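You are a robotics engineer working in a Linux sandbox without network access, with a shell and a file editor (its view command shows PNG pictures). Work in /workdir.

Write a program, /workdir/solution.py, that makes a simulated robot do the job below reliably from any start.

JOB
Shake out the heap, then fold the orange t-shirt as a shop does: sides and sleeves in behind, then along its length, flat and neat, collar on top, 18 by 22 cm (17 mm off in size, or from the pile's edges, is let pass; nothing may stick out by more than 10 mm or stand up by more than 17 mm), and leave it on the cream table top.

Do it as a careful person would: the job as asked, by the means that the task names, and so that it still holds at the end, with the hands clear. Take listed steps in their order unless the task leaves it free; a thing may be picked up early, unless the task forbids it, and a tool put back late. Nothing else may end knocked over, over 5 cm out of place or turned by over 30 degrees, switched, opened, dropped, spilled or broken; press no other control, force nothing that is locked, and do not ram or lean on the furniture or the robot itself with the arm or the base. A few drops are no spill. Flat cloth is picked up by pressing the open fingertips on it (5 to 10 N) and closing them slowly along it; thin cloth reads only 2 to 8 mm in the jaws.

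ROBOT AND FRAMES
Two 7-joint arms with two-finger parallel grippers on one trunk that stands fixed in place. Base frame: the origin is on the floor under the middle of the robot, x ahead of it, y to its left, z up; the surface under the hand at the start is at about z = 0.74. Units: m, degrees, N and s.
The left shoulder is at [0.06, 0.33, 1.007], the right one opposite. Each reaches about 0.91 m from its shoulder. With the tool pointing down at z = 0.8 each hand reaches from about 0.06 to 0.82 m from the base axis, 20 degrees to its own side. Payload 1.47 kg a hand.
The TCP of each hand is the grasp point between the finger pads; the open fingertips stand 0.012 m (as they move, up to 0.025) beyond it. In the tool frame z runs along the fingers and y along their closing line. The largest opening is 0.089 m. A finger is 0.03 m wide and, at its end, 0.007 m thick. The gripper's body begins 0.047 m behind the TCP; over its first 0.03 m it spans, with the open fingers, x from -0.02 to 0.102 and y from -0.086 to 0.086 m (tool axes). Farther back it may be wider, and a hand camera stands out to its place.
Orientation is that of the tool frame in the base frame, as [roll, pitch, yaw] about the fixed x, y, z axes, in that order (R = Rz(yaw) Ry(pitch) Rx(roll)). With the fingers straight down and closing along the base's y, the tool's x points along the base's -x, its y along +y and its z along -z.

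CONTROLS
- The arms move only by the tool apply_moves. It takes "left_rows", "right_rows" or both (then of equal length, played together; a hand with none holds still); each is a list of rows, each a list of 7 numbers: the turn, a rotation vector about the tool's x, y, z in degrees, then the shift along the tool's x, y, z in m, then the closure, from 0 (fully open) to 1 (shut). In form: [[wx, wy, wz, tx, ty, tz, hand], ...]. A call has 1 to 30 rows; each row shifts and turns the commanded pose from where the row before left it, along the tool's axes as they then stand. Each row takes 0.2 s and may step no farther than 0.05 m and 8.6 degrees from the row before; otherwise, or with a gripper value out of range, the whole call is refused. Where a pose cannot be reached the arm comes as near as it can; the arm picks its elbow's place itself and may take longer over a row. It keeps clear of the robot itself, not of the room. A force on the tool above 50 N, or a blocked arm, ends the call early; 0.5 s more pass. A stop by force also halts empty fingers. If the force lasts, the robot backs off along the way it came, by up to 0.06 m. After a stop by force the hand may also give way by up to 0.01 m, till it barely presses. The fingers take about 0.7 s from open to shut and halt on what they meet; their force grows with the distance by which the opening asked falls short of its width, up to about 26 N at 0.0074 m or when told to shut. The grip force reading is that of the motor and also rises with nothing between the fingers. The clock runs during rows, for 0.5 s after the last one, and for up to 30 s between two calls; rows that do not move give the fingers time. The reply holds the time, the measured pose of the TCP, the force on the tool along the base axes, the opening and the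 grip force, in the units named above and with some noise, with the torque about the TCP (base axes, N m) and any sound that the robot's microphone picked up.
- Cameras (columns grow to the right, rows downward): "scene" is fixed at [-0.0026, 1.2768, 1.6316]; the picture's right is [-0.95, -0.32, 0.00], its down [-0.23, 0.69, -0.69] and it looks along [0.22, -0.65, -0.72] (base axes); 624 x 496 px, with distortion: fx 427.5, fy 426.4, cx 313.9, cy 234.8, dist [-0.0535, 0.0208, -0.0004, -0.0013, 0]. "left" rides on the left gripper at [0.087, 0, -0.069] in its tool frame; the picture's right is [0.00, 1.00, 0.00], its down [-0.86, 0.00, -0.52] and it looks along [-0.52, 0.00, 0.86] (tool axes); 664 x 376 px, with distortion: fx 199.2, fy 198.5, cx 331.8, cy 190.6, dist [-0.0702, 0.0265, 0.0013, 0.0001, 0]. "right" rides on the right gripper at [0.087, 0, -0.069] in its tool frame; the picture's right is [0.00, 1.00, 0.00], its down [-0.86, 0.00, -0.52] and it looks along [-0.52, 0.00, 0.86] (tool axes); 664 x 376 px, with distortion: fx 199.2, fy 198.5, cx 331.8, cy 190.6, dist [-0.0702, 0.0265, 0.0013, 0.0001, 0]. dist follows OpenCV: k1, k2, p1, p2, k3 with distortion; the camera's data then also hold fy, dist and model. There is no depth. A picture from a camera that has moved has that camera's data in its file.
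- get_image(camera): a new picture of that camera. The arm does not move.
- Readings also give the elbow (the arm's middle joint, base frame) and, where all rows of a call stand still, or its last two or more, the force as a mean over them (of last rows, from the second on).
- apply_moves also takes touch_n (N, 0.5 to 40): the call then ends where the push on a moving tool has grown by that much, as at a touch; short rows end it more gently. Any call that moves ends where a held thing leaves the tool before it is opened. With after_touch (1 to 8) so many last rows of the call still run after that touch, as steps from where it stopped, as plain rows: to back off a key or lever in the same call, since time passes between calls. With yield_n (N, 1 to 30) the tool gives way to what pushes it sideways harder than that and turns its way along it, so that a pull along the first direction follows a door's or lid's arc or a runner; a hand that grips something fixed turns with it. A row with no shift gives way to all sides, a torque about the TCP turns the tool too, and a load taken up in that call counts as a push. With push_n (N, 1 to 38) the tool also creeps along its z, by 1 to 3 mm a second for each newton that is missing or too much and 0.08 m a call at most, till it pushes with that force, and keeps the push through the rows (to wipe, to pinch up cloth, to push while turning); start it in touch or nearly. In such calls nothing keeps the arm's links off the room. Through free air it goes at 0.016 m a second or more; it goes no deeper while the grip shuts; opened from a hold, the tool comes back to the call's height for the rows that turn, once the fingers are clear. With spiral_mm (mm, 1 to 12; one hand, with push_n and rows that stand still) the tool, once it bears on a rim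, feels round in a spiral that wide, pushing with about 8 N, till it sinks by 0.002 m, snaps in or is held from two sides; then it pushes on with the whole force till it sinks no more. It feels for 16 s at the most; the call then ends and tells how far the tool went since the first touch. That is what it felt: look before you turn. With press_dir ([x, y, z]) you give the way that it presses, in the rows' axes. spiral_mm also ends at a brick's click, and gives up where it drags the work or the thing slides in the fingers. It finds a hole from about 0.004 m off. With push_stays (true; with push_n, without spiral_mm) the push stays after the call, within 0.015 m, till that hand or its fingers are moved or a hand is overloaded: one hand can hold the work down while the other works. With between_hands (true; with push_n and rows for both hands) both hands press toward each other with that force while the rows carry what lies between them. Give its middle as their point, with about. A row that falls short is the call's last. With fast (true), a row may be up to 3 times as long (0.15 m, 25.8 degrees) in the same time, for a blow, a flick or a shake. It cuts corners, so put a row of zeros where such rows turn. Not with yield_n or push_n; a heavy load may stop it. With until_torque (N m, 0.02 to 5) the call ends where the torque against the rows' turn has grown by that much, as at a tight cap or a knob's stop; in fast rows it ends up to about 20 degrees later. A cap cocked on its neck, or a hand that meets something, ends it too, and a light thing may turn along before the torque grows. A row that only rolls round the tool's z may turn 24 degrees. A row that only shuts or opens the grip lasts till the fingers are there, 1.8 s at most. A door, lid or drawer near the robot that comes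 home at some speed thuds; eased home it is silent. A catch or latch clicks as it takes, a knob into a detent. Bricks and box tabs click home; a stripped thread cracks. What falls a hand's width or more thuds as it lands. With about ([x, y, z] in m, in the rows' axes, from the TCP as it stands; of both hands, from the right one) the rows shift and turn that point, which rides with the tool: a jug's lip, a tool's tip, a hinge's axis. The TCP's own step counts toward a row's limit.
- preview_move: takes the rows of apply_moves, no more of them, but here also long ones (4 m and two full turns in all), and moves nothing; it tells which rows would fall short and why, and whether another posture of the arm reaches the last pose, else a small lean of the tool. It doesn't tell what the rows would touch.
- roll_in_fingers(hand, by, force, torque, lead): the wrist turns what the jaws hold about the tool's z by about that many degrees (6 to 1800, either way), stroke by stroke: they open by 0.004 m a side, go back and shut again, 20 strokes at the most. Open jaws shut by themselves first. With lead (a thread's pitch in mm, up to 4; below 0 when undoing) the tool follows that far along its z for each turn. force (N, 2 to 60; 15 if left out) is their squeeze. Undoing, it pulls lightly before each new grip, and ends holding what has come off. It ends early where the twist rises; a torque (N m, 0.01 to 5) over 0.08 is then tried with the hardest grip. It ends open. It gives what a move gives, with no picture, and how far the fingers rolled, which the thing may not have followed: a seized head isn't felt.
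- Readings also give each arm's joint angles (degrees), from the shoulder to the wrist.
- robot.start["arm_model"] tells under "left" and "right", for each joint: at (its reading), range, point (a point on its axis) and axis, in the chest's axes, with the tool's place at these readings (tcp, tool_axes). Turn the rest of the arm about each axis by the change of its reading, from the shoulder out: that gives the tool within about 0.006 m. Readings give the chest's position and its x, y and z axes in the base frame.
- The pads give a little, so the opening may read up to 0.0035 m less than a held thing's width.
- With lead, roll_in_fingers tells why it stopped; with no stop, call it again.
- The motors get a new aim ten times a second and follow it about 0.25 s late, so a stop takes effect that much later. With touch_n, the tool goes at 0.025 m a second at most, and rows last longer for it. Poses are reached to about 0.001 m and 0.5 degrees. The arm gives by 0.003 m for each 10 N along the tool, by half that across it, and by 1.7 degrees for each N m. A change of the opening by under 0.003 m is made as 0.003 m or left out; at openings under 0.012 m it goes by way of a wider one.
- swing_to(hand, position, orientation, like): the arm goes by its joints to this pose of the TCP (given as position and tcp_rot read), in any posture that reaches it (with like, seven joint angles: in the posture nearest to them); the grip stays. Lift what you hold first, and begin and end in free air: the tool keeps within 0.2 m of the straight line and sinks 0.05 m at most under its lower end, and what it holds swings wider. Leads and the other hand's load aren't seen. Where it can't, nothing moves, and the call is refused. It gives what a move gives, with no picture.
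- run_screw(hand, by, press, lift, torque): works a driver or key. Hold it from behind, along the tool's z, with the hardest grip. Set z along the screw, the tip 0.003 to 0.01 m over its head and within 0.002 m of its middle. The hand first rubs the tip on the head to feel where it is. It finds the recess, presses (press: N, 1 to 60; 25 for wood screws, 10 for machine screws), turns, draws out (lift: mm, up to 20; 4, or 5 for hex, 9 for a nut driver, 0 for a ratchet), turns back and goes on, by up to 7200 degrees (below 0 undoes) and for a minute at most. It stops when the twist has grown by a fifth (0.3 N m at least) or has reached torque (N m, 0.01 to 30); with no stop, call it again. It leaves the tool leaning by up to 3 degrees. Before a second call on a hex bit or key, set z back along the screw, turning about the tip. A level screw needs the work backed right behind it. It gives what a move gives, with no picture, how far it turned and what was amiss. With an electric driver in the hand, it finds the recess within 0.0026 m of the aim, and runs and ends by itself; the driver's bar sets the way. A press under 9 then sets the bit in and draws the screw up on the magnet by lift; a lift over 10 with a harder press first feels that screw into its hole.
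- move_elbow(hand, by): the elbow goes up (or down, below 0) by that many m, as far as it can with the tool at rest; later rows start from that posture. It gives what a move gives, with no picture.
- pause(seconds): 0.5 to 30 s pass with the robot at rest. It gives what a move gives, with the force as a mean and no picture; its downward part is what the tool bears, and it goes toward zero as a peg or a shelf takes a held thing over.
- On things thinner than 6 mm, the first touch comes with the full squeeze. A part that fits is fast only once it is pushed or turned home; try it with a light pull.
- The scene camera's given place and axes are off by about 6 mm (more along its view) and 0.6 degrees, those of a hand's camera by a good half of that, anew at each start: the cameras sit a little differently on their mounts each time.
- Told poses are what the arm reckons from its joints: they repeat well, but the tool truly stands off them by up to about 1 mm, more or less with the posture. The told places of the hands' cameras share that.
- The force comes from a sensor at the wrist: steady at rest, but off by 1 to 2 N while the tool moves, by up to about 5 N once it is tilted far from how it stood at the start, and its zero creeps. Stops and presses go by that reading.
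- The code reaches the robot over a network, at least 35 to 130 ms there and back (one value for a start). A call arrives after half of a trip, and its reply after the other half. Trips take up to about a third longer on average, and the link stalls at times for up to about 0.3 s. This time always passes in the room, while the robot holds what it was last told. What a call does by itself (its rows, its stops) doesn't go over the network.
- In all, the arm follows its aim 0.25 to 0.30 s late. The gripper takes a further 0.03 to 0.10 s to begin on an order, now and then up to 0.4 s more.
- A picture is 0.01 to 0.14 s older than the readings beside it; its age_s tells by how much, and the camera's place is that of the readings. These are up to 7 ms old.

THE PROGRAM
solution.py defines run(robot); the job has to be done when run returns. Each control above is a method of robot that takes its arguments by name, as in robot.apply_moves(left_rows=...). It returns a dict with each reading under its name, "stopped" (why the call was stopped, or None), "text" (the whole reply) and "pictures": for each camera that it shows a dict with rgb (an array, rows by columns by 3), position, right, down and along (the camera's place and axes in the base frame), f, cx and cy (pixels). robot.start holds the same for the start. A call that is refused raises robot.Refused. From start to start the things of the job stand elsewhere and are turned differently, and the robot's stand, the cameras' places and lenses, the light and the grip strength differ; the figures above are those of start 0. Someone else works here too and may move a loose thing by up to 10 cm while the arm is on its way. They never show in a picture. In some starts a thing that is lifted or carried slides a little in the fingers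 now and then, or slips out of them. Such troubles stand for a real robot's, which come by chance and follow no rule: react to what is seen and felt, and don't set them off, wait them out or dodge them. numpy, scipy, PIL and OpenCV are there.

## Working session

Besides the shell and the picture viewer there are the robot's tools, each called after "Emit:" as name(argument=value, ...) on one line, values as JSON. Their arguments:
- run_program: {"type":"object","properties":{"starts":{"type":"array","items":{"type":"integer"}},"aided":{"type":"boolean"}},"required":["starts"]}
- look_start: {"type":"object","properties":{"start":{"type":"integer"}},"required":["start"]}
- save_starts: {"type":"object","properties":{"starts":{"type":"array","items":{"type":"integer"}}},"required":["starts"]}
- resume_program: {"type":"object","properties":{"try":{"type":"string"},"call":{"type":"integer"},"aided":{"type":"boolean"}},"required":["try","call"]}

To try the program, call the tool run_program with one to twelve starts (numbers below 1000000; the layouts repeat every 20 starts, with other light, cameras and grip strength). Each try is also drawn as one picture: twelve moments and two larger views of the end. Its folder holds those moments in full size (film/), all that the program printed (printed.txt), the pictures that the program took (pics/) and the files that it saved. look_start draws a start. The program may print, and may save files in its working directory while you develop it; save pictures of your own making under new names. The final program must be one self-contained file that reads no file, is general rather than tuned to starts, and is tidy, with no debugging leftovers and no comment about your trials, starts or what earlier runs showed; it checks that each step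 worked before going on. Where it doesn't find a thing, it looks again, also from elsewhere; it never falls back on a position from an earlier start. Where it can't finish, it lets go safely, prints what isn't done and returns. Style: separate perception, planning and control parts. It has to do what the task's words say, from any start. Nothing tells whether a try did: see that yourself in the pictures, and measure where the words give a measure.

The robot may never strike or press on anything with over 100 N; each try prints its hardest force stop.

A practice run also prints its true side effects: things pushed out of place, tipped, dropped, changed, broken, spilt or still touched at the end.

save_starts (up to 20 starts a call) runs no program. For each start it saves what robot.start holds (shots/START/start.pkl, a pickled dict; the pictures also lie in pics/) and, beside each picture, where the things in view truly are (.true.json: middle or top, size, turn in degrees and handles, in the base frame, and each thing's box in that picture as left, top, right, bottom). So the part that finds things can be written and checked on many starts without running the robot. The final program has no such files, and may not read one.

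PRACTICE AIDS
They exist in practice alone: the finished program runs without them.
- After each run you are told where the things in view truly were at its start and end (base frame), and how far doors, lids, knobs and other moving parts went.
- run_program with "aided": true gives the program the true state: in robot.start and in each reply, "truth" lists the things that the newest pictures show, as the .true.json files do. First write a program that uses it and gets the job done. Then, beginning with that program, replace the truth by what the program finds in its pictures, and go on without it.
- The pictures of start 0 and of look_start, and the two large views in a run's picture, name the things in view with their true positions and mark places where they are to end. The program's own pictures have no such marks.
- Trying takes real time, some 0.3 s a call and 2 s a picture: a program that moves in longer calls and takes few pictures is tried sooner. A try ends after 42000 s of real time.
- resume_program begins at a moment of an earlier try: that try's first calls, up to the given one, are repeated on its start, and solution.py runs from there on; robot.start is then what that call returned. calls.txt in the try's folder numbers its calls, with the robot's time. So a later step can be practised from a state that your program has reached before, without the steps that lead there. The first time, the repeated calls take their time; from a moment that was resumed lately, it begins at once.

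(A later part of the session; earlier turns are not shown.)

View /workdir/tmp/a.png

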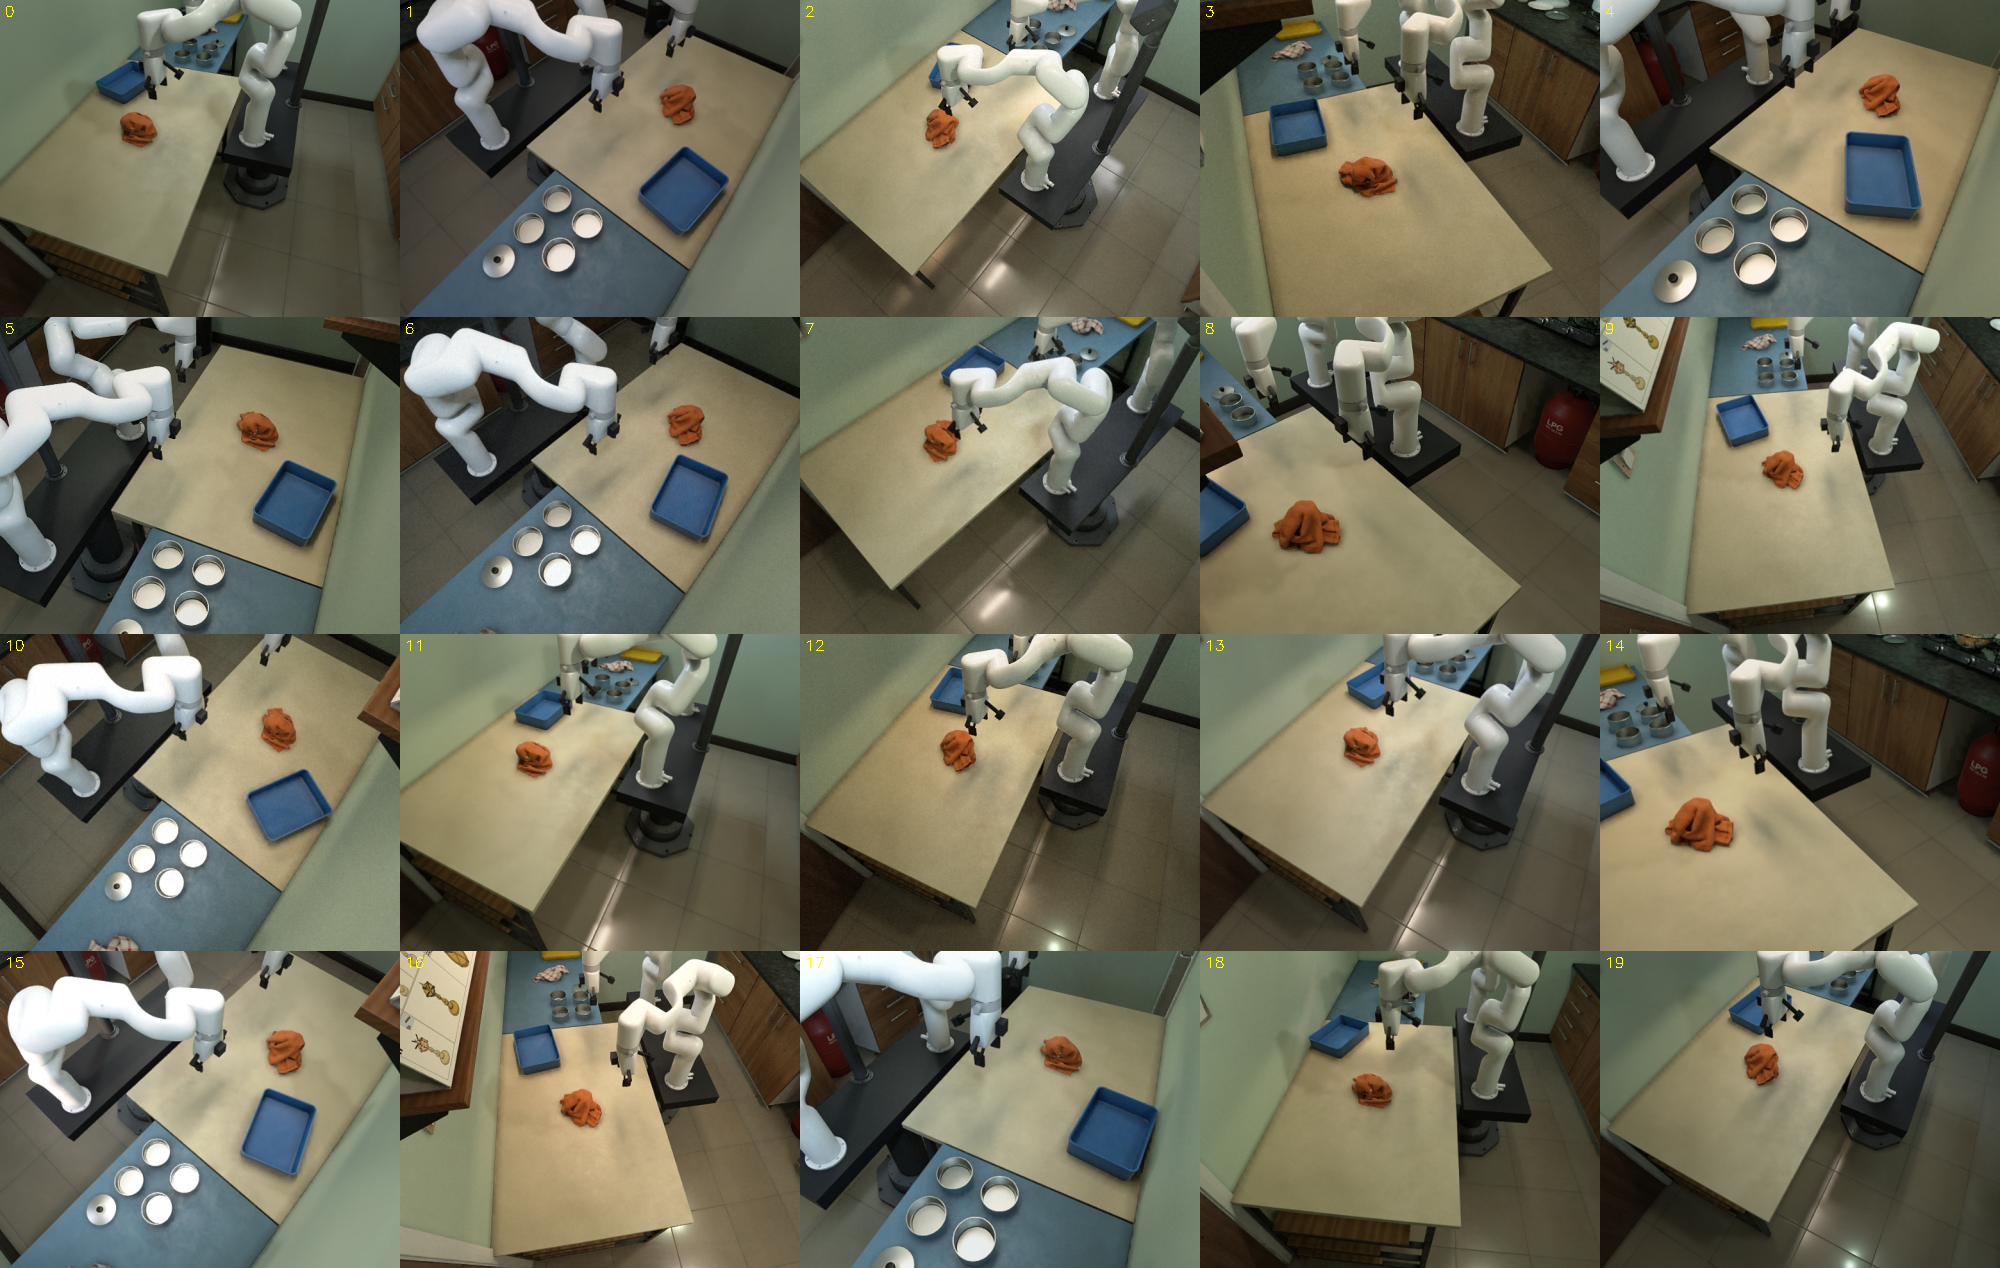

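View /workdir/tmp/b.png

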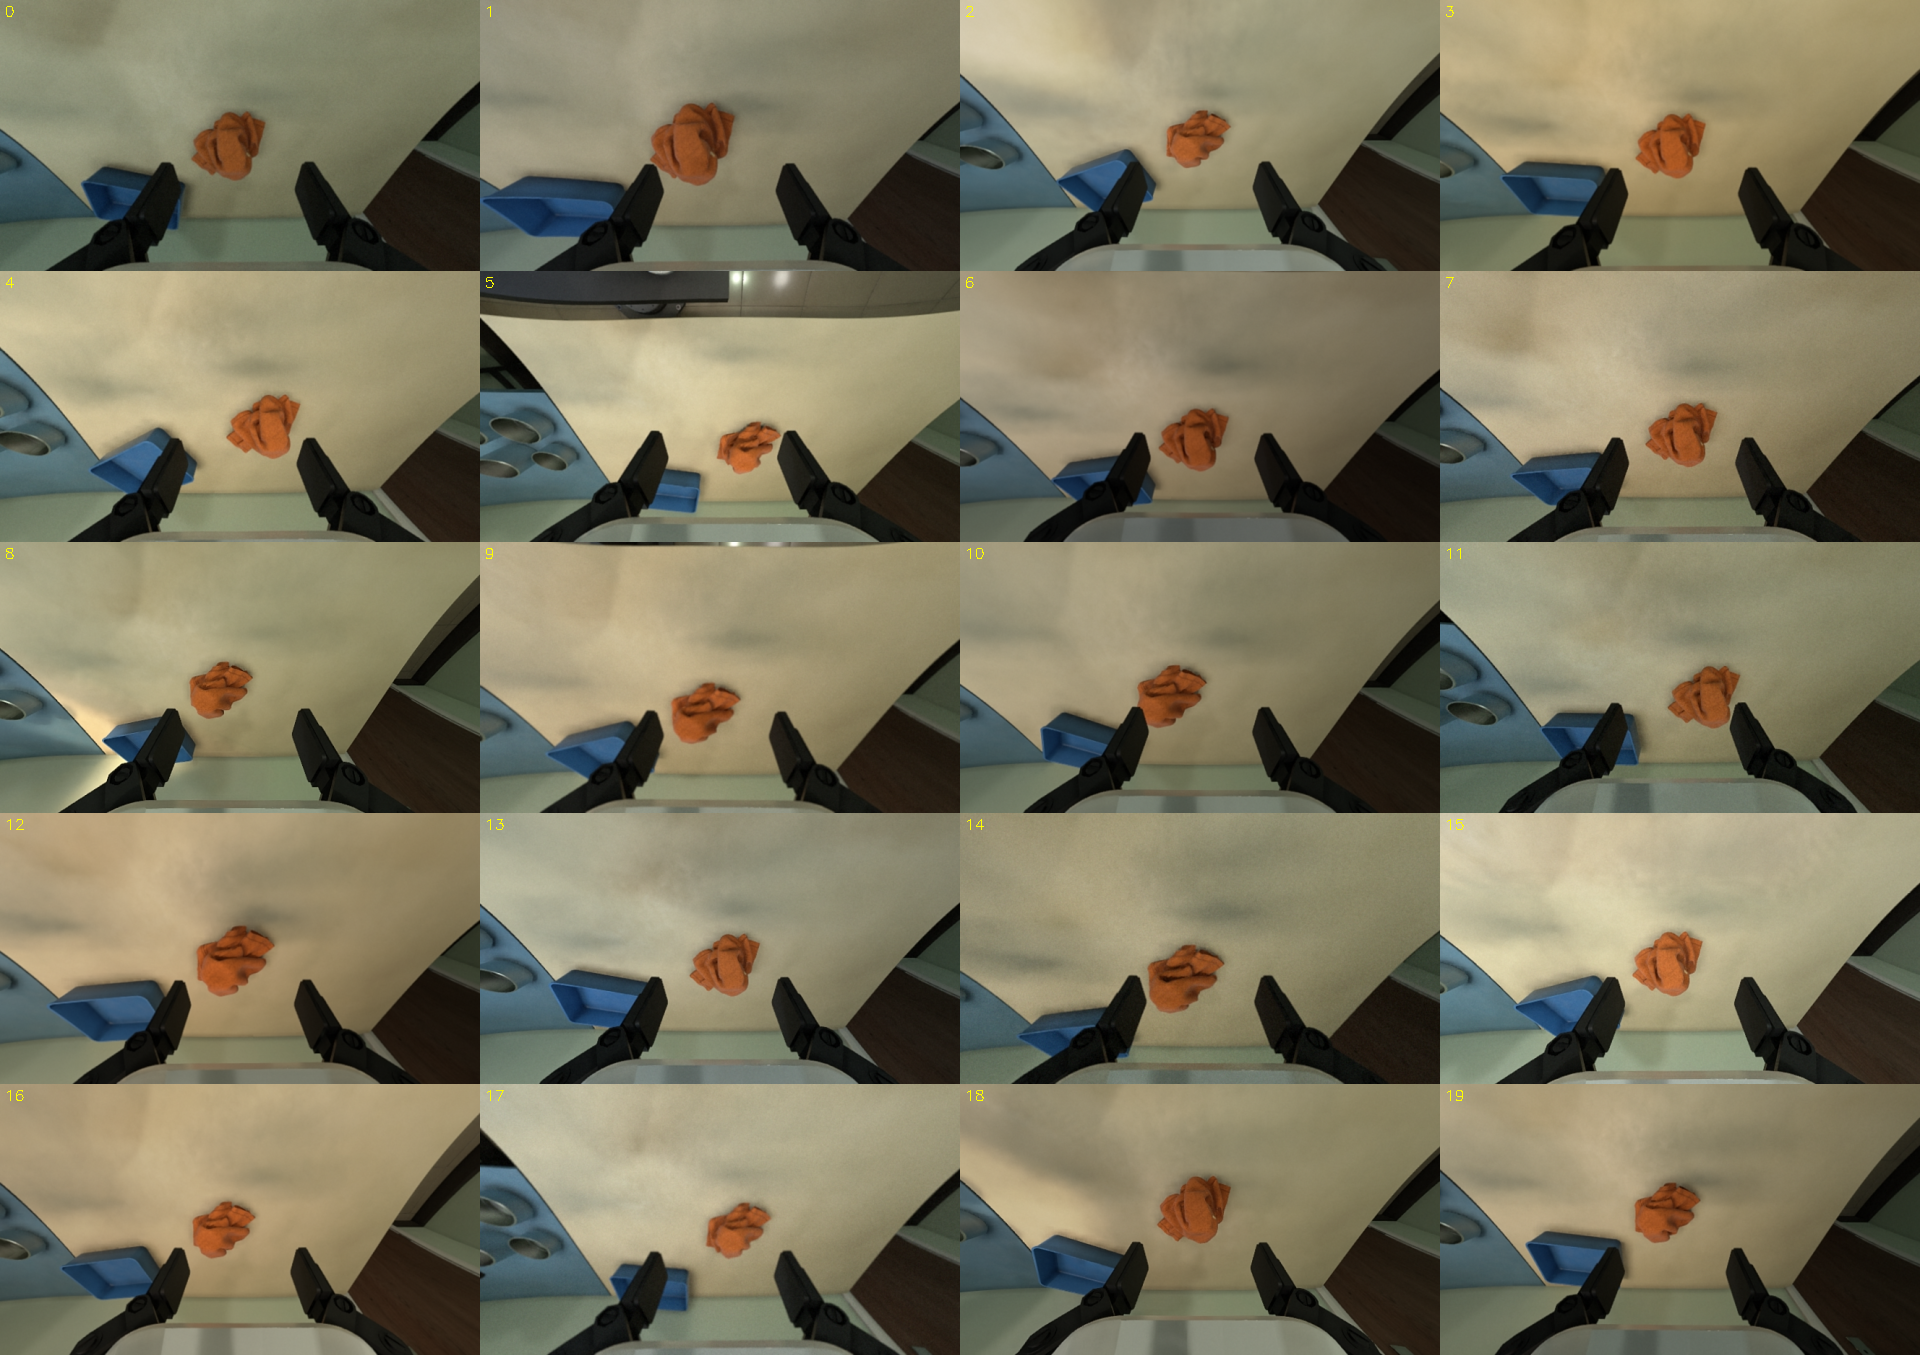

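```bash
cd /workdir; python3 -c "
import json,pickle
for i in range(20):
    d=json.load(open(f'shots/{i}/pics/000_scene.true.json'))
    s=pickle.load(open(f'shots/{i}/start.pkl','rb'))
    print(i, s['left_position'],s['right_position'],s['left_tcp_rot'],s['right_tcp_rot'], s['chest position'])
    for t in d['things']:
        if 'tin' in t['name']: continue
        t.pop('box',None);t.pop('corners',None)
        print('   ',t)
    for c in ('scene','left'):
        p=s['pictures'][c]; print('    ',c,p['position'],p['f'],p['rgb'].shape,p['dist'])
"
```

```text
0 [0.4351, 0.476, 1.027] [0.462, -0.0265, 1.0295] [-180.0, 0.0, -179.9] [-180.0, 0.0, -180.0] [-0.0002, -0.0, 1.0069]
    {'name': 'cream table top', 'top': [0.597, 0.428, 0.74], 'size': [1.19, 0.79], 'yaw': 90.0}
    {'name': 'orange t-shirt', 'centre': [0.59, 0.447, 0.772], 'top_z': 0.851, 'own_corners': [[0.511, 0.443, 0.741], [0.583, 0.451, 0.741], [0.639, 0.349, 0.741], [0.535, 0.524, 0.741]], 'lies_open': 0.2, 'neck': [0.674, 0.425, 0.745]}
     scene [-0.0026  1.2768  1.6316] 427.5 (496, 624, 3) [-0.0535  0.0208 -0.0004 -0.0013  0.    ]
     left [0.3486 0.4754 1.0966] 199.2 (376, 664, 3) [-0.0702  0.0265  0.0013  0.0001  0.    ]
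1 [0.4782, 0.4122, 0.9786] [0.4599, -0.0524, 1.0206] [-180.0, 0.1, -180.0] [180.0, 0.0, 180.0] [0.0, -0.0001, 1.007]
    {'name': 'cream table top', 'top': [0.597, 0.328, 0.74], 'size': [1.19, 0.79], 'yaw': 90.0}
    {'name': 'orange t-shirt', 'centre': [0.59, 0.347, 0.772], 'top_z': 0.851, 'own_corners': [[0.511, 0.343, 0.741], [0.583, 0.351, 0.741], [0.639, 0.249, 0.741], [0.535, 0.424, 0.741]], 'lies_open': 0.2, 'neck': [0.674, 0.325, 0.745]}
     scene [ 0.8427 -0.5612  1.6931] 408.7 (496, 624, 3) [-0.0535  0.0208 -0.0004 -0.0013  0.    ]
     left [0.3918 0.4119 1.0482] 199.2 (376, 664, 3) [-0.0702  0.0265  0.0013  0.0001  0.    ]
2 [0.4184, 0.4004, 1.0802] [0.4579, -0.0668, 1.0346] [-180.0, 0.0, -180.0] [-180.0, 0.0, 180.0] [0.0, -0.0, 1.007]
    {'name': 'cream table top', 'top': [0.597, 0.378, 0.74], 'size': [1.19, 0.79], 'yaw': 90.0}
    {'name': 'orange t-shirt', 'centre': [0.584, 0.379, 0.772], 'top_z': 0.851, 'own_corners': [[0.663, 0.384, 0.741], [0.591, 0.375, 0.741], [0.534, 0.477, 0.741], [0.639, 0.302, 0.741]], 'lies_open': 0.2, 'neck': [0.5, 0.401, 0.745]}
    {'name': 'laundry tub', 'centre': [0.77, 0.052, 0.775], 'size': [0.29, 0.212, 0.07], 'yaw': -69.0, 'tilt': 0, 'foot_top_z': [0.74, 0.81]}
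     scene [-0.2467  0.9559  2.1687] 539.1 (496, 624, 3) [-0.0535  0.0208 -0.0004 -0.0013  0.    ]
     left [0.3318 0.4008 1.1497] 199.2 (376, 664, 3) [-0.0702  0.0265  0.0013  0.0001  0.    ]
3 [0.4286, 0.4759, 1.0467] [0.4999, 0.0251, 0.9904] [180.0, 0.0, 180.0] [179.9, 0.1, -179.9] [-0.0001, -0.0001, 1.007]
    {'name': 'cream table top', 'top': [0.597, 0.428, 0.74], 'size': [1.19, 0.79], 'yaw': 90.0}
    {'name': 'orange t-shirt', 'centre': [0.59, 0.447, 0.772], 'top_z': 0.851, 'own_corners': [[0.511, 0.443, 0.741], [0.583, 0.451, 0.741], [0.639, 0.349, 0.741], [0.535, 0.524, 0.741]], 'lies_open': 0.2, 'neck': [0.674, 0.425, 0.745]}
    {'name': 'laundry tub', 'centre': [0.774, 0.056, 0.775], 'size': [0.29, 0.212, 0.07], 'yaw': -95.0, 'tilt': 0, 'foot_top_z': [0.74, 0.81]}
     scene [0.8441 1.3141 1.6961] 531.1 (496, 624, 3) [-0.0535  0.0208 -0.0004 -0.0013  0.    ]
     left [0.3419 0.4766 1.1163] 199.2 (376, 664, 3) [-0.0702  0.0265  0.0013  0.0001  0.    ]
4 [0.4075, 0.4242, 1.0325] [0.4552, 0.0854, 1.0315] [-179.8, 0.0, 179.9] [180.0, 0.1, -180.0] [0.0, -0.0, 1.0072]
    {'name': 'cream table top', 'top': [0.597, 0.478, 0.74], 'size': [1.19, 0.79], 'yaw': 90.0}
    {'name': 'orange t-shirt', 'centre': [0.59, 0.497, 0.772], 'top_z': 0.851, 'own_corners': [[0.511, 0.493, 0.741], [0.583, 0.501, 0.741], [0.639, 0.399, 0.741], [0.535, 0.574, 0.741]], 'lies_open': 0.2, 'neck': [0.674, 0.475, 0.745]}
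    {'name': 'laundry tub', 'centre': [0.758, 0.093, 0.775], 'size': [0.29, 0.212, 0.07], 'yaw': -62.0, 'tilt': 0, 'foot_top_z': [0.74, 0.81]}
     scene [ 0.8755 -0.524   1.5207] 452.8 (496, 624, 3) [-0.0535  0.0208 -0.0004 -0.0013  0.    ]
     left [0.3212 0.4249 1.1019] 199.2 (376, 664, 3) [-0.0702  0.0265  0.0013  0.0001  0.    ]
5 [0.2929, 0.4473, 1.0428] [0.3879, 0.0533, 1.0559] [179.9, 0.0, -179.8] [-180.0, 0.0, -179.9] [0.0, 0.0, 1.0069]
    {'name': 'cream table top', 'top': [0.597, 0.528, 0.74], 'size': [1.19, 0.79], 'yaw': 90.0}
    {'name': 'orange t-shirt', 'centre': [0.584, 0.529, 0.772], 'top_z': 0.851, 'own_corners': [[0.663, 0.534, 0.741], [0.591, 0.525, 0.741], [0.534, 0.627, 0.741], [0.639, 0.452, 0.741]], 'lies_open': 0.2, 'neck': [0.5, 0.551, 0.745]}
     scene [ 0.7974 -0.6429  1.9243] 583.8 (496, 624, 3) [-0.0535  0.0208 -0.0004 -0.0013  0.    ]
     left [0.2052 0.4474 1.1123] 199.2 (376, 664, 3) [-0.0702  0.0265  0.0013  0.0001  0.    ]
6 [0.3717, 0.4659, 1.0106] [0.4919, -0.0288, 0.9836] [180.0, 0.0, -180.0] [-179.9, 0.0, -179.9] [0.0002, -0.0, 1.0069]
    {'name': 'cream table top', 'top': [0.597, 0.428, 0.74], 'size': [1.19, 0.79], 'yaw': 90.0}
    {'name': 'orange t-shirt', 'centre': [0.59, 0.447, 0.772], 'top_z': 0.851, 'own_corners': [[0.511, 0.443, 0.741], [0.583, 0.451, 0.741], [0.639, 0.349, 0.741], [0.535, 0.524, 0.741]], 'lies_open': 0.2, 'neck': [0.674, 0.425, 0.745]}
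    {'name': 'laundry tub', 'centre': [0.806, 0.121, 0.775], 'size': [0.29, 0.212, 0.07], 'yaw': -78.0, 'tilt': 0, 'foot_top_z': [0.74, 0.81]}
     scene [ 0.8712 -0.4381  1.7067] 412.2 (496, 624, 3) [-0.0535  0.0208 -0.0004 -0.0013  0.    ]
     left [0.2857 0.4659 1.0803] 199.2 (376, 664, 3) [-0.0702  0.0265  0.0013  0.0001  0.    ]
7 [0.388, 0.5418, 1.018] [0.463, 0.0053, 1.0093] [-180.0, 0.0, -180.0] [180.0, 0.0, -180.0] [0.0002, 0.0, 1.007]
    {'name': 'cream table top', 'top': [0.597, 0.528, 0.74], 'size': [1.19, 0.79], 'yaw': 90.0}
    {'name': 'orange t-shirt', 'centre': [0.59, 0.547, 0.772], 'top_z': 0.851, 'own_corners': [[0.511, 0.543, 0.741], [0.583, 0.551, 0.741], [0.639, 0.449, 0.741], [0.535, 0.624, 0.741]], 'lies_open': 0.2, 'neck': [0.674, 0.525, 0.745]}
    {'name': 'laundry tub', 'centre': [0.806, 0.137, 0.775], 'size': [0.29, 0.212, 0.07], 'yaw': -83.0, 'tilt': 0, 'foot_top_z': [0.74, 0.81]}
     scene [-0.3212  1.069   2.1172] 558.4 (496, 624, 3) [-0.0535  0.0208 -0.0004 -0.0013  0.    ]
     left [0.3021 0.5415 1.0876] 199.2 (376, 664, 3) [-0.0702  0.0265  0.0013  0.0001  0.    ]
8 [0.3939, 0.5054, 1.0693] [0.4605, 0.0455, 1.0099] [180.0, 0.0, -180.0] [180.0, 0.0, -180.0] [-0.0002, -0.0001, 1.007]
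    {'name': 'cream table top', 'top': [0.597, 0.428, 0.74], 'size': [1.19, 0.79], 'yaw': 90.0}
    {'name': 'orange t-shirt', 'centre': [0.584, 0.429, 0.772], 'top_z': 0.851, 'own_corners': [[0.663, 0.433, 0.741], [0.591, 0.425, 0.741], [0.535, 0.527, 0.741], [0.639, 0.352, 0.741]], 'lies_open': 0.2, 'neck': [0.5, 0.451, 0.745]}
     scene [0.823  1.2082 1.8096] 596.9 (496, 624, 3) [-0.0535  0.0208 -0.0004 -0.0013  0.    ]
     left [0.3071 0.505  1.1391] 199.2 (376, 664, 3) [-0.0702  0.0265  0.0013  0.0001  0.    ]
9 [0.3665, 0.4842, 1.003] [0.4626, -0.0025, 1.06] [180.0, 0.0, 180.0] [180.0, 0.0, 180.0] [0.0001, -0.0001, 1.007]
    {'name': 'cream table top', 'top': [0.597, 0.428, 0.74], 'size': [1.19, 0.79], 'yaw': 90.0}
    {'name': 'orange t-shirt', 'centre': [0.584, 0.429, 0.772], 'top_z': 0.851, 'own_corners': [[0.663, 0.433, 0.741], [0.591, 0.425, 0.741], [0.535, 0.527, 0.741], [0.639, 0.352, 0.741]], 'lies_open': 0.2, 'neck': [0.5, 0.451, 0.745]}
    {'name': 'laundry tub', 'centre': [0.777, 0.083, 0.775], 'size': [0.29, 0.212, 0.07], 'yaw': -72.0, 'tilt': 0, 'foot_top_z': [0.74, 0.81]}
     scene [0.5817 1.2095 1.8573] 431.3 (496, 624, 3) [-0.0535  0.0208 -0.0004 -0.0013  0.    ]
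     left [0.2788 0.4841 1.0727] 199.2 (376, 664, 3) [-0.0702  0.0265  0.0013  0.0001  0.    ]
10 [0.4064, 0.5282, 1.0214] [0.3896, 0.0385, 1.0684] [179.9, 0.0, -180.0] [180.0, 0.0, -179.9] [0.0001, 0.0, 1.0069]
    {'name': 'cream table top', 'top': [0.597, 0.428, 0.74], 'size': [1.19, 0.79], 'yaw': 90.0}
    {'name': 'orange t-shirt', 'centre': [0.584, 0.429, 0.772], 'top_z': 0.851, 'own_corners': [[0.663, 0.434, 0.741], [0.591, 0.425, 0.741], [0.534, 0.527, 0.741], [0.639, 0.352, 0.741]], 'lies_open': 0.2, 'neck': [0.5, 0.451, 0.745]}
     scene [ 0.7317 -0.3248  1.8586] 416.3 (496, 624, 3) [-0.0535  0.0208 -0.0004 -0.0013  0.    ]
     left [0.32   0.5284 1.0908] 199.2 (376, 664, 3) [-0.0702  0.0265  0.0013  0.0001  0.    ]
11 [0.4024, 0.368, 1.0327] [0.5241, -0.0216, 1.0262] [-179.9, -0.1, -180.0] [180.0, 0.0, -180.0] [-0.0001, 0.0001, 1.007]
    {'name': 'cream table top', 'top': [0.597, 0.428, 0.74], 'size': [1.19, 0.79], 'yaw': 90.0}
    {'name': 'orange t-shirt', 'centre': [0.59, 0.447, 0.772], 'top_z': 0.851, 'own_corners': [[0.511, 0.443, 0.741], [0.583, 0.451, 0.741], [0.639, 0.349, 0.741], [0.535, 0.524, 0.741]], 'lies_open': 0.2, 'neck': [0.674, 0.425, 0.745]}
    {'name': 'laundry tub', 'centre': [0.777, 0.064, 0.775], 'size': [0.29, 0.212, 0.07], 'yaw': -90.0, 'tilt': 0, 'foot_top_z': [0.74, 0.81]}
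     scene [-0.117   1.2316  1.5902] 431.1 (496, 624, 3) [-0.0535  0.0208 -0.0004 -0.0013  0.    ]
     left [0.3162 0.3675 1.1023] 199.2 (376, 664, 3) [-0.0702  0.0265  0.0013  0.0001  0.    ]
12 [0.4477, 0.458, 0.9989] [0.4624, -0.0206, 0.9784] [-180.0, 0.0, 180.0] [180.0, 0.0, -180.0] [0.0001, -0.0001, 1.007]
    {'name': 'cream table top', 'top': [0.597, 0.428, 0.74], 'size': [1.19, 0.79], 'yaw': 90.0}
    {'name': 'orange t-shirt', 'centre': [0.584, 0.429, 0.772], 'top_z': 0.851, 'own_corners': [[0.663, 0.433, 0.741], [0.591, 0.425, 0.741], [0.535, 0.527, 0.741], [0.639, 0.352, 0.741]], 'lies_open': 0.2, 'neck': [0.5, 0.451, 0.745]}
    {'name': 'laundry tub', 'centre': [0.777, 0.066, 0.775], 'size': [0.29, 0.212, 0.07], 'yaw': -84.0, 'tilt': 0, 'foot_top_z': [0.74, 0.81]}
     scene [0.0475 1.1544 1.7845] 441.3 (496, 624, 3) [-0.0535  0.0208 -0.0004 -0.0013  0.    ]
     left [0.3611 0.4573 1.0685] 199.2 (376, 664, 3) [-0.0702  0.0265  0.0013  0.0001  0.    ]
13 [0.4096, 0.3782, 1.0427] [0.4904, -0.0059, 1.0252] [-180.0, 0.0, 180.0] [180.0, 0.0, 180.0] [-0.0001, -0.0, 1.0071]
    {'name': 'cream table top', 'top': [0.597, 0.378, 0.74], 'size': [1.19, 0.79], 'yaw': 90.0}
    {'name': 'orange t-shirt', 'centre': [0.59, 0.397, 0.772], 'top_z': 0.851, 'own_corners': [[0.511, 0.393, 0.741], [0.583, 0.401, 0.741], [0.639, 0.299, 0.741], [0.535, 0.474, 0.741]], 'lies_open': 0.2, 'neck': [0.674, 0.375, 0.745]}
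    {'name': 'laundry tub', 'centre': [0.753, -0.017, 0.775], 'size': [0.29, 0.212, 0.07], 'yaw': -103.0, 'tilt': 0, 'foot_top_z': [0.74, 0.81]}
     scene [-0.0321  1.1234  1.7212] 460.8 (496, 624, 3) [-0.0535  0.0208 -0.0004 -0.0013  0.    ]
     left [0.3234 0.3785 1.1121] 199.2 (376, 664, 3) [-0.0702  0.0265  0.0013  0.0001  0.    ]
14 [0.4001, 0.4851, 0.9792] [0.5146, 0.0244, 0.9725] [180.0, -0.1, -179.9] [-180.0, -0.1, -179.9] [0.0, -0.0002, 1.0069]
    {'name': 'cream table top', 'top': [0.597, 0.428, 0.74], 'size': [1.19, 0.79], 'yaw': 90.0}
    {'name': 'orange t-shirt', 'centre': [0.584, 0.429, 0.772], 'top_z': 0.851, 'own_corners': [[0.663, 0.434, 0.741], [0.591, 0.425, 0.741], [0.534, 0.527, 0.741], [0.639, 0.352, 0.741]], 'lies_open': 0.2, 'neck': [0.5, 0.451, 0.745]}
    {'name': 'laundry tub', 'centre': [0.853, 0.056, 0.775], 'size': [0.29, 0.212, 0.07], 'yaw': -79.0, 'tilt': 0, 'foot_top_z': [0.74, 0.81]}
     scene [0.8086 1.3635 1.6516] 600.8 (496, 624, 3) [-0.0535  0.0208 -0.0004 -0.0013  0.    ]
     left [0.3129 0.4847 1.049 ] 199.2 (376, 664, 3) [-0.0702  0.0265  0.0013  0.0001  0.    ]
15 [0.4135, 0.4804, 1.037] [0.4588, 0.057, 1.0133] [179.9, 0.0, 179.9] [-179.9, -0.1, -179.9] [-0.0, 0.0001, 1.007]
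    {'name': 'cream table top', 'top': [0.597, 0.428, 0.74], 'size': [1.19, 0.79], 'yaw': 90.0}
    {'name': 'orange t-shirt', 'centre': [0.59, 0.447, 0.772], 'top_z': 0.851, 'own_corners': [[0.511, 0.443, 0.741], [0.583, 0.451, 0.741], [0.639, 0.349, 0.741], [0.535, 0.524, 0.741]], 'lies_open': 0.2, 'neck': [0.674, 0.425, 0.745]}
    {'name': 'laundry tub', 'centre': [0.786, 0.097, 0.775], 'size': [0.29, 0.212, 0.07], 'yaw': -73.0, 'tilt': 0, 'foot_top_z': [0.74, 0.81]}
     scene [ 0.7797 -0.3436  1.8308] 438.1 (496, 624, 3) [-0.0535  0.0208 -0.0004 -0.0013  0.    ]
     left [0.3273 0.4812 1.1065] 199.2 (376, 664, 3) [-0.0702  0.0265  0.0013  0.0001  0.    ]
16 [0.4039, 0.4978, 1.0706] [0.4622, 0.0099, 1.0774] [180.0, 0.0, -179.9] [180.0, 0.0, -179.9] [0.0001, 0.0, 1.0071]
    {'name': 'cream table top', 'top': [0.597, 0.428, 0.74], 'size': [1.19, 0.79], 'yaw': 90.0}
    {'name': 'orange t-shirt', 'centre': [0.584, 0.429, 0.772], 'top_z': 0.851, 'own_corners': [[0.663, 0.434, 0.741], [0.591, 0.425, 0.741], [0.534, 0.527, 0.741], [0.639, 0.352, 0.741]], 'lies_open': 0.2, 'neck': [0.5, 0.451, 0.745]}
     scene [0.6036 1.1425 1.9074] 427.7 (496, 624, 3) [-0.0535  0.0208 -0.0004 -0.0013  0.    ]
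     left [0.3166 0.4974 1.1404] 199.2 (376, 664, 3) [-0.0702  0.0265  0.0013  0.0001  0.    ]
17 [0.3943, 0.4313, 1.0802] [0.4604, 0.0502, 1.0231] [180.0, 0.0, -180.0] [179.9, 0.0, 179.9] [-0.0, -0.0, 1.0071]
    {'name': 'cream table top', 'top': [0.597, 0.478, 0.74], 'size': [1.19, 0.79], 'yaw': 90.0}
    {'name': 'orange t-shirt', 'centre': [0.584, 0.479, 0.772], 'top_z': 0.851, 'own_corners': [[0.663, 0.483, 0.741], [0.591, 0.475, 0.741], [0.535, 0.577, 0.741], [0.639, 0.402, 0.741]], 'lies_open': 0.2, 'neck': [0.5, 0.501, 0.745]}
     scene [ 0.783  -0.5408  1.54  ] 451.9 (496, 624, 3) [-0.0535  0.0208 -0.0004 -0.0013  0.    ]
     left [0.3073 0.4318 1.1495] 199.2 (376, 664, 3) [-0.0702  0.0265  0.0013  0.0001  0.    ]
18 [0.4842, 0.4107, 1.0525] [0.4628, 0.0109, 1.0578] [-180.0, -0.1, 180.0] [180.0, 0.0, -180.0] [-0.0, -0.0001, 1.0069]
    {'name': 'cream table top', 'top': [0.597, 0.378, 0.74], 'size': [1.19, 0.79], 'yaw': 90.0}
    {'name': 'orange t-shirt', 'centre': [0.59, 0.397, 0.772], 'top_z': 0.851, 'own_corners': [[0.511, 0.393, 0.741], [0.583, 0.401, 0.741], [0.639, 0.299, 0.741], [0.535, 0.474, 0.741]], 'lies_open': 0.2, 'neck': [0.674, 0.375, 0.745]}
     scene [0.3568 1.3217 1.6828] 440.1 (496, 624, 3) [-0.0535  0.0208 -0.0004 -0.0013  0.    ]
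     left [0.3968 0.4111 1.1221] 199.2 (376, 664, 3) [-0.0702  0.0265  0.0013  0.0001  0.    ]
19 [0.4564, 0.4801, 1.0798] [0.462, -0.0296, 1.0218] [-180.0, 0.0, 180.0] [180.0, 0.0, 180.0] [0.0, -0.0001, 1.0072]
    {'name': 'cream table top', 'top': [0.597, 0.428, 0.74], 'size': [1.19, 0.79], 'yaw': 90.0}
    {'name': 'orange t-shirt', 'centre': [0.584, 0.429, 0.772], 'top_z': 0.851, 'own_corners': [[0.663, 0.434, 0.741], [0.591, 0.425, 0.741], [0.534, 0.527, 0.741], [0.639, 0.352, 0.741]], 'lies_open': 0.2, 'neck': [0.5, 0.451, 0.745]}
    {'name': 'laundry tub', 'centre': [0.78, 0.113, 0.775], 'size': [0.29, 0.212, 0.07], 'yaw': -98.0, 'tilt': 0, 'foot_top_z': [0.74, 0.81]}
     scene [0.0142 1.1365 1.7809] 444.6 (496, 624, 3) [-0.0535  0.0208 -0.0004 -0.0013  0.    ]
     left [0.3706 0.4795 1.1497] 199.2 (376, 664, 3) [-0.0702  0.0265  0.0013  0.0001  0.    ]
```

Emit:
look_start(start=14)

```text
clock: 0.0
left_position: [0.4001, 0.4851, 0.9792]
left_tcp_rot: [180.0, -0.1, -179.9]
left_force: [0.0, 0.0, 0.0]
left_moment: [0.0, 0.0, 0.0]
left_width: 0.0887
left_grip_force: 0.0
left_joint angles: [-45.1, -19.9, 18.6, 133.8, 6.9, 65.4, 149.6]
left_elbow: [0.034, 0.2811, 1.299]
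right_position: [0.5146, 0.0244, 0.9725]
right_tcp_rot: [-180.0, -0.1, -179.9]
right_force: [0.0, 0.0, 0.0]
right_moment: [0.0, 0.0, 0.0]
right_width: 0.0887
right_grip_force: 0.1
right_joint angles: [24.1, 21.3, 16.9, 89.2, -6.4, 70.5, -138.0]
right_elbow: [0.1939, -0.2528, 1.262]
chest position: [0.0, -0.0002, 1.0069]
chest axes: [[1.0, 0.0004, 0.0], [-0.0004, 1.0, 0.0], [0.0, 0.0, 1.0]]
pictures: runs/002_start14/pics/000_scene.png, runs/002_start14/pics/000_right.png, runs/002_start14/pics/000_left.png
```

```bash
cd /workdir; python3 -c "
import cv2
a=cv2.imread('shots/14/pics/000_scene.png')[230:370,70:240]
b=cv2.imread('shots/14/pics/000_left.png')[160:300,240:410]
c=cv2.imread('shots/1/pics/000_left.png')[130:270,220:390]
import numpy as np
cv2.imwrite('tmp/a.png',cv2.resize(np.hstack([a,b,c]),None,fx=3.5,fy=3.5,interpolation=cv2.INTER_CUBIC))
"
```

```text
(no output)
```

View /workdir/tmp/a.png

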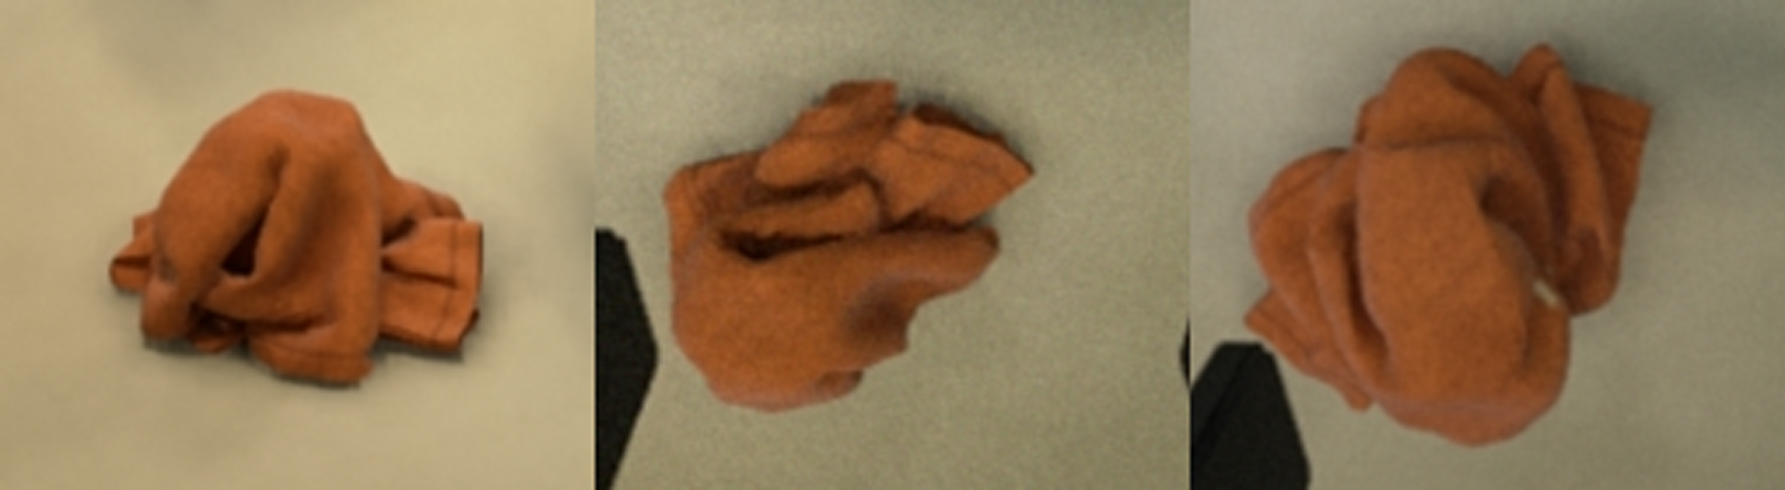

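```bash
cd /workdir; cat > solution.py <<'E'
import time, os, sys, pickle
import numpy as np, cv2
from scipy.spatial.transform import Rotation as Rot, Slerp

def down(yaw=0.0):
    return Rot.from_euler('z', yaw, degrees=True) * Rot.from_euler('xyz', [180, 0, 180], degrees=True)

class Arms:
    def __init__(s, robot):
        s.robot = robot; s.last = robot.start
        s.grip = {h: 0.0 if robot.start[h+'_width'] > 0.05 else 1.0 for h in ('left', 'right')}
    def pose(s, h):
        return np.array(s.last[h+'_position'], float), Rot.from_euler('xyz', s.last[h+'_tcp_rot'], degrees=True)
    def rows(s, h, path):
        p, r = s.pose(h); out = []
        for q, t, g in path:
            out.append([*map(float, (r.inv()*t).as_rotvec(degrees=True)), *map(float, r.inv().apply(q-p)), float(g)])
            p, r = q, t
        return out
    def play(s, paths, **kw):
        n = len(next(iter(paths.values())))
        for i in range(0, n, 30):
            t0 = time.time()
            s.last = s.robot.apply_moves(**{h+'_rows': s.rows(h, p[i:i+30]) for h, p in paths.items()}, **kw)
            print('  call', n, 'rows', round(time.time()-t0, 1), 's', s.last['clock'], s.last['stopped'],
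                  [(s.last[h+'_position'], s.last[h+'_force'], s.last[h+'_width']) for h in paths], list(s.last['pictures']))
        for h, p in paths.items(): s.grip[h] = p[-1][2]
    def move(s, step=0.045, n=1, kw={}, **targets):
        legs = {}
        for h, (q, t, g) in targets.items():
            p, r = s.pose(h)
            q = p if q is None else np.array(q, float); t = r if t is None else t; g = s.grip[h] if g is None else g
            n = max(n, int(np.ceil(np.linalg.norm(q-p)/step)), int(np.ceil(np.degrees((r.inv()*t).magnitude())/8)))
            legs[h] = p, r, q, t, g
        paths = {}
        for h, (p, r, q, t, g) in legs.items():
            sl = Slerp([0, 1], Rot.concatenate([r, t]))
            paths[h] = [(p+(q-p)*k/n, sl(k/n), s.grip[h]+(g-s.grip[h])*k/n) for k in range(1, n+1)]
        s.play(paths, **kw)

def run(robot):
    print(os.getcwd())
    a = Arms(robot)
    def shot(*cams):
        for c in cams:
            t0 = time.time(); r = robot.get_image(camera=c); print('pic', c, round(time.time()-t0, 1), [t for t in r.get('truth', []) if 'shirt' in t['name']])
    a.move(left=([0.6, 0.447, 0.92], down(0), 0))
    shot('left')
    a.move(left=([0.6, 0.447, 0.80], down(0), 0))
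    a.move(left=(None, None, 1), n=5)
    print(a.last['text'])
    a.move(left=([0.5, 0.35, 1.3], down(0), 1))
    shot('scene', 'right', 'left')
    print(a.last['text'])
    print(a.last.keys())
E
```

```text
(no output)
```

Emit:
run_program(starts=[3], aided=true)

```text
start 3: the program ran to its end; ended at 15 s after 8 calls; force stops 0; side effects: child tee is still touched; picture: runs/003_start3/film.png
truly, at the start (base frame, m): cream table top top [0.597, 0.428, 0.74], turned 90.0 degrees; orange t-shirt middle [0.59, 0.447, 0.772], its own corners (two of the hem, then the upper outer ends) [[0.511, 0.443, 0.741], [0.583, 0.451, 0.741], [0.639, 0.349, 0.741], [0.535, 0.524, 0.741]], the middle of its top edge [0.674, 0.425, 0.745], 20% lying open; laundry tub middle [0.774, 0.056, 0.775], turned -95.0 degrees; shallow tiffin tin middle [0.487, -0.272, 0.763], turned 90.0 degrees; shallow tiffin tin middle [0.632, -0.272, 0.763], turned 90.0 degrees
truly, at the end (base frame, m): cream table top top [0.597, 0.428, 0.74], turned 90.0 degrees; orange t-shirt middle [0.487, 0.351, 1.232], its own corners (two of the hem, then the upper outer ends) [[0.417, 0.305, 1.168], [0.464, 0.338, 1.21], [0.555, 0.299, 1.164], [0.422, 0.382, 1.069]], the middle of its top edge [0.584, 0.354, 1.206], 13% lying open; laundry tub middle [0.774, 0.056, 0.775], turned -95.0 degrees; shallow tiffin tin middle [0.487, -0.272, 0.763], turned 90.0 degrees; shallow tiffin tin middle [0.632, -0.272, 0.763], turned 90.0 degrees
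w: [0.1799, -0.2571, 1.2689]
left joints allow a turn about the tool's z of: [360.0, -40.0]
chest position: [-0.0001, -0.0001, 1.007]
chest axes: [[1.0, 0.0, 0.0], [0.0, 1.0, 0.0], [0.0, 0.0, 1.0]]
  call 12 rows 267.5 s 14.7 None [([0.4984, 0.3509, 1.2982], [-0.1, -0.2, -0.6], 0.0129)] []
pic scene 6.0 [{'name': 'orange t-shirt', 'centre': [0.487, 0.351, 1.232], 'corners': [[0.401, 0.386, 1.084], [0.417, 0.285, 1.198], [0.565, 0.288, 1.169], [0.586, 0.369, 1.207]], 'top_z': 1.33, 'own_corners': [[0.418, 0.304, 1.168], [0.464, 0.338, 1.21], [0.555, 0.298, 1.165], [0.423, 0.384, 1.069]], 'lies_open': 0.13, 'neck': [0.584, 0.351, 1.206]}]
pic right 6.9 [{'name': 'orange t-shirt', 'centre': [0.488, 0.351, 1.232], 'corners': [[0.4, 0.381, 1.09], [0.417, 0.287, 1.196], [0.565, 0.289, 1.169], [0.587, 0.369, 1.208]], 'top_z': 1.33, 'own_corners': [[0.416, 0.308, 1.167], [0.464, 0.339, 1.21], [0.555, 0.298, 1.165], [0.425, 0.381, 1.069]], 'lies_open': 0.13, 'neck': [0.585, 0.351, 1.207]}]
pic left 7.0 [{'name': 'orange t-shirt', 'centre': [0.488, 0.351, 1.232], 'corners': [[0.399, 0.381, 1.091], [0.418, 0.286, 1.197], [0.565, 0.289, 1.168], [0.586, 0.37, 1.208]], 'top_z': 1.33, 'own_corners': [[0.416, 0.307, 1.167], [0.463, 0.338, 1.21], [0.555, 0.298, 1.164], [0.424, 0.382, 1.069]], 'lies_open': 0.13, 'neck': [0.584, 0.353, 1.206]}]
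clock: 14.7
left_position: [0.4984, 0.3509, 1.2982]
left_tcp_rot: [180.0, 0.1, -180.0]
left_force: [-0.1, -0.2, -0.6]
left_moment: [0.07, -0.02, 0.02]
left_width: 0.0129
left_grip_force: 27.7
left_joint angles: [0.5, 22.8, -8.3, 25.0, 4.3, 132.3, 175.7]
left_elbow: [0.2207, 0.3359, 1.257]
right_position: [0.4997, 0.0252, 0.9904]
right_tcp_rot: [179.9, 0.1, -179.9]
right_force: [0.1, 0.0, -0.2]
right_moment: [-0.01, 0.0, 0.01]
right_width: 0.0889
right_grip_force: 0.0
right_joint angles: [25.0, 18.3, 16.6, 90.4, -5.4, 71.9, -137.6]
right_elbow: [0.1799, -0.2571, 1.2689]
left joints allow a turn about the tool's z of: [0.0, 0.0]
chest position: [-0.0001, -0.0001, 1.007]
chest axes: [[1.0, 0.0, 0.0], [0.0, 1.0, 0.0], [0.0, 0.0, 1.0]]
dict_keys(['stopped', 'text', 'clock', 'left_position', 'left_tcp_rot', 'left_force', 'left_moment', 'left_width', 'left_grip_force', 'left_joint angles', 'left_elbow', 'right_position', 'right_tcp_rot', 'right_force', 'right_moment', 'right_width', 'right_grip_force', 'right_joint angles', 'right_elbow', "left joints allow a turn about the tool's z of", 'chest position', 'chest axes', 'truth', 'pictures'])
```

```bash
cd /workdir; ls -R runs/003_start3; cat runs/003_start3/calls.txt; cut -c1-250 runs/003_start3/printed.txt | head -12
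```

```text
runs/003_start3:
calls.txt
film
film.png
pics
printed.txt
solution.py

runs/003_start3/film:
00_0s.png
01_0s.png
02_11s.png
03_11s.png
04_11s.png
05_11s.png
06_15s.png
07_15s.png
08_15s.png
09_15s.png
10_15s.png
11_15s.png

runs/003_start3/pics:
000_left.json
000_left.png
000_right.json
000_right.png
000_scene.json
000_scene.png
002_left.json
002_left.png
007_scene.json
007_scene.png
008_right.json
008_right.png
009_left.json
009_left.png
1 1.8 s apply_moves
2 1.8 s get_image
3 3.2 s apply_moves
4 11.4 s apply_moves
5 14.7 s apply_moves
6 14.8 s get_image
7 14.8 s get_image
8 14.9 s get_image
/workdir/runs/003_start3
  call 5 rows 4.2 s 1.8 None [([0.6001, 0.4461, 0.9191], [-0.2, 0.4, 0.3], 0.0889)] []
pic left 1.2 [{'name': 'orange t-shirt', 'centre': [0.59, 0.447, 0.772], 'corners': [[0.489, 0.498, 0.744], [0.637, 0.33, 0.748], [0.688, 0.403, 0.742], [0.519, 0.547, 0.744]], 'top_z': 0.851, 'own_corners': [[0.511, 0.443, 0.741], [0.583, 0.451, 0.7
  call 3 rows 13.7 s 3.2 None [([0.5999, 0.4485, 0.8005], [0.1, 0.1, 0.1], 0.0889)] []
  call 5 rows 407.4 s 11.4 None [([0.5999, 0.4481, 0.8015], [0.1, 0.1, 0.2], 0.0129)] []
clock: 11.4
left_position: [0.5999, 0.4481, 0.8015]
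left_tcp_rot: [179.8, 0.0, -179.9]
left_force: [0.1, 0.1, 0.2]
left_mean force: [0.02, 0.15, 0.33]
left_moment: [0.03, 0.02, 0.02]
left_width: 0.0129
```

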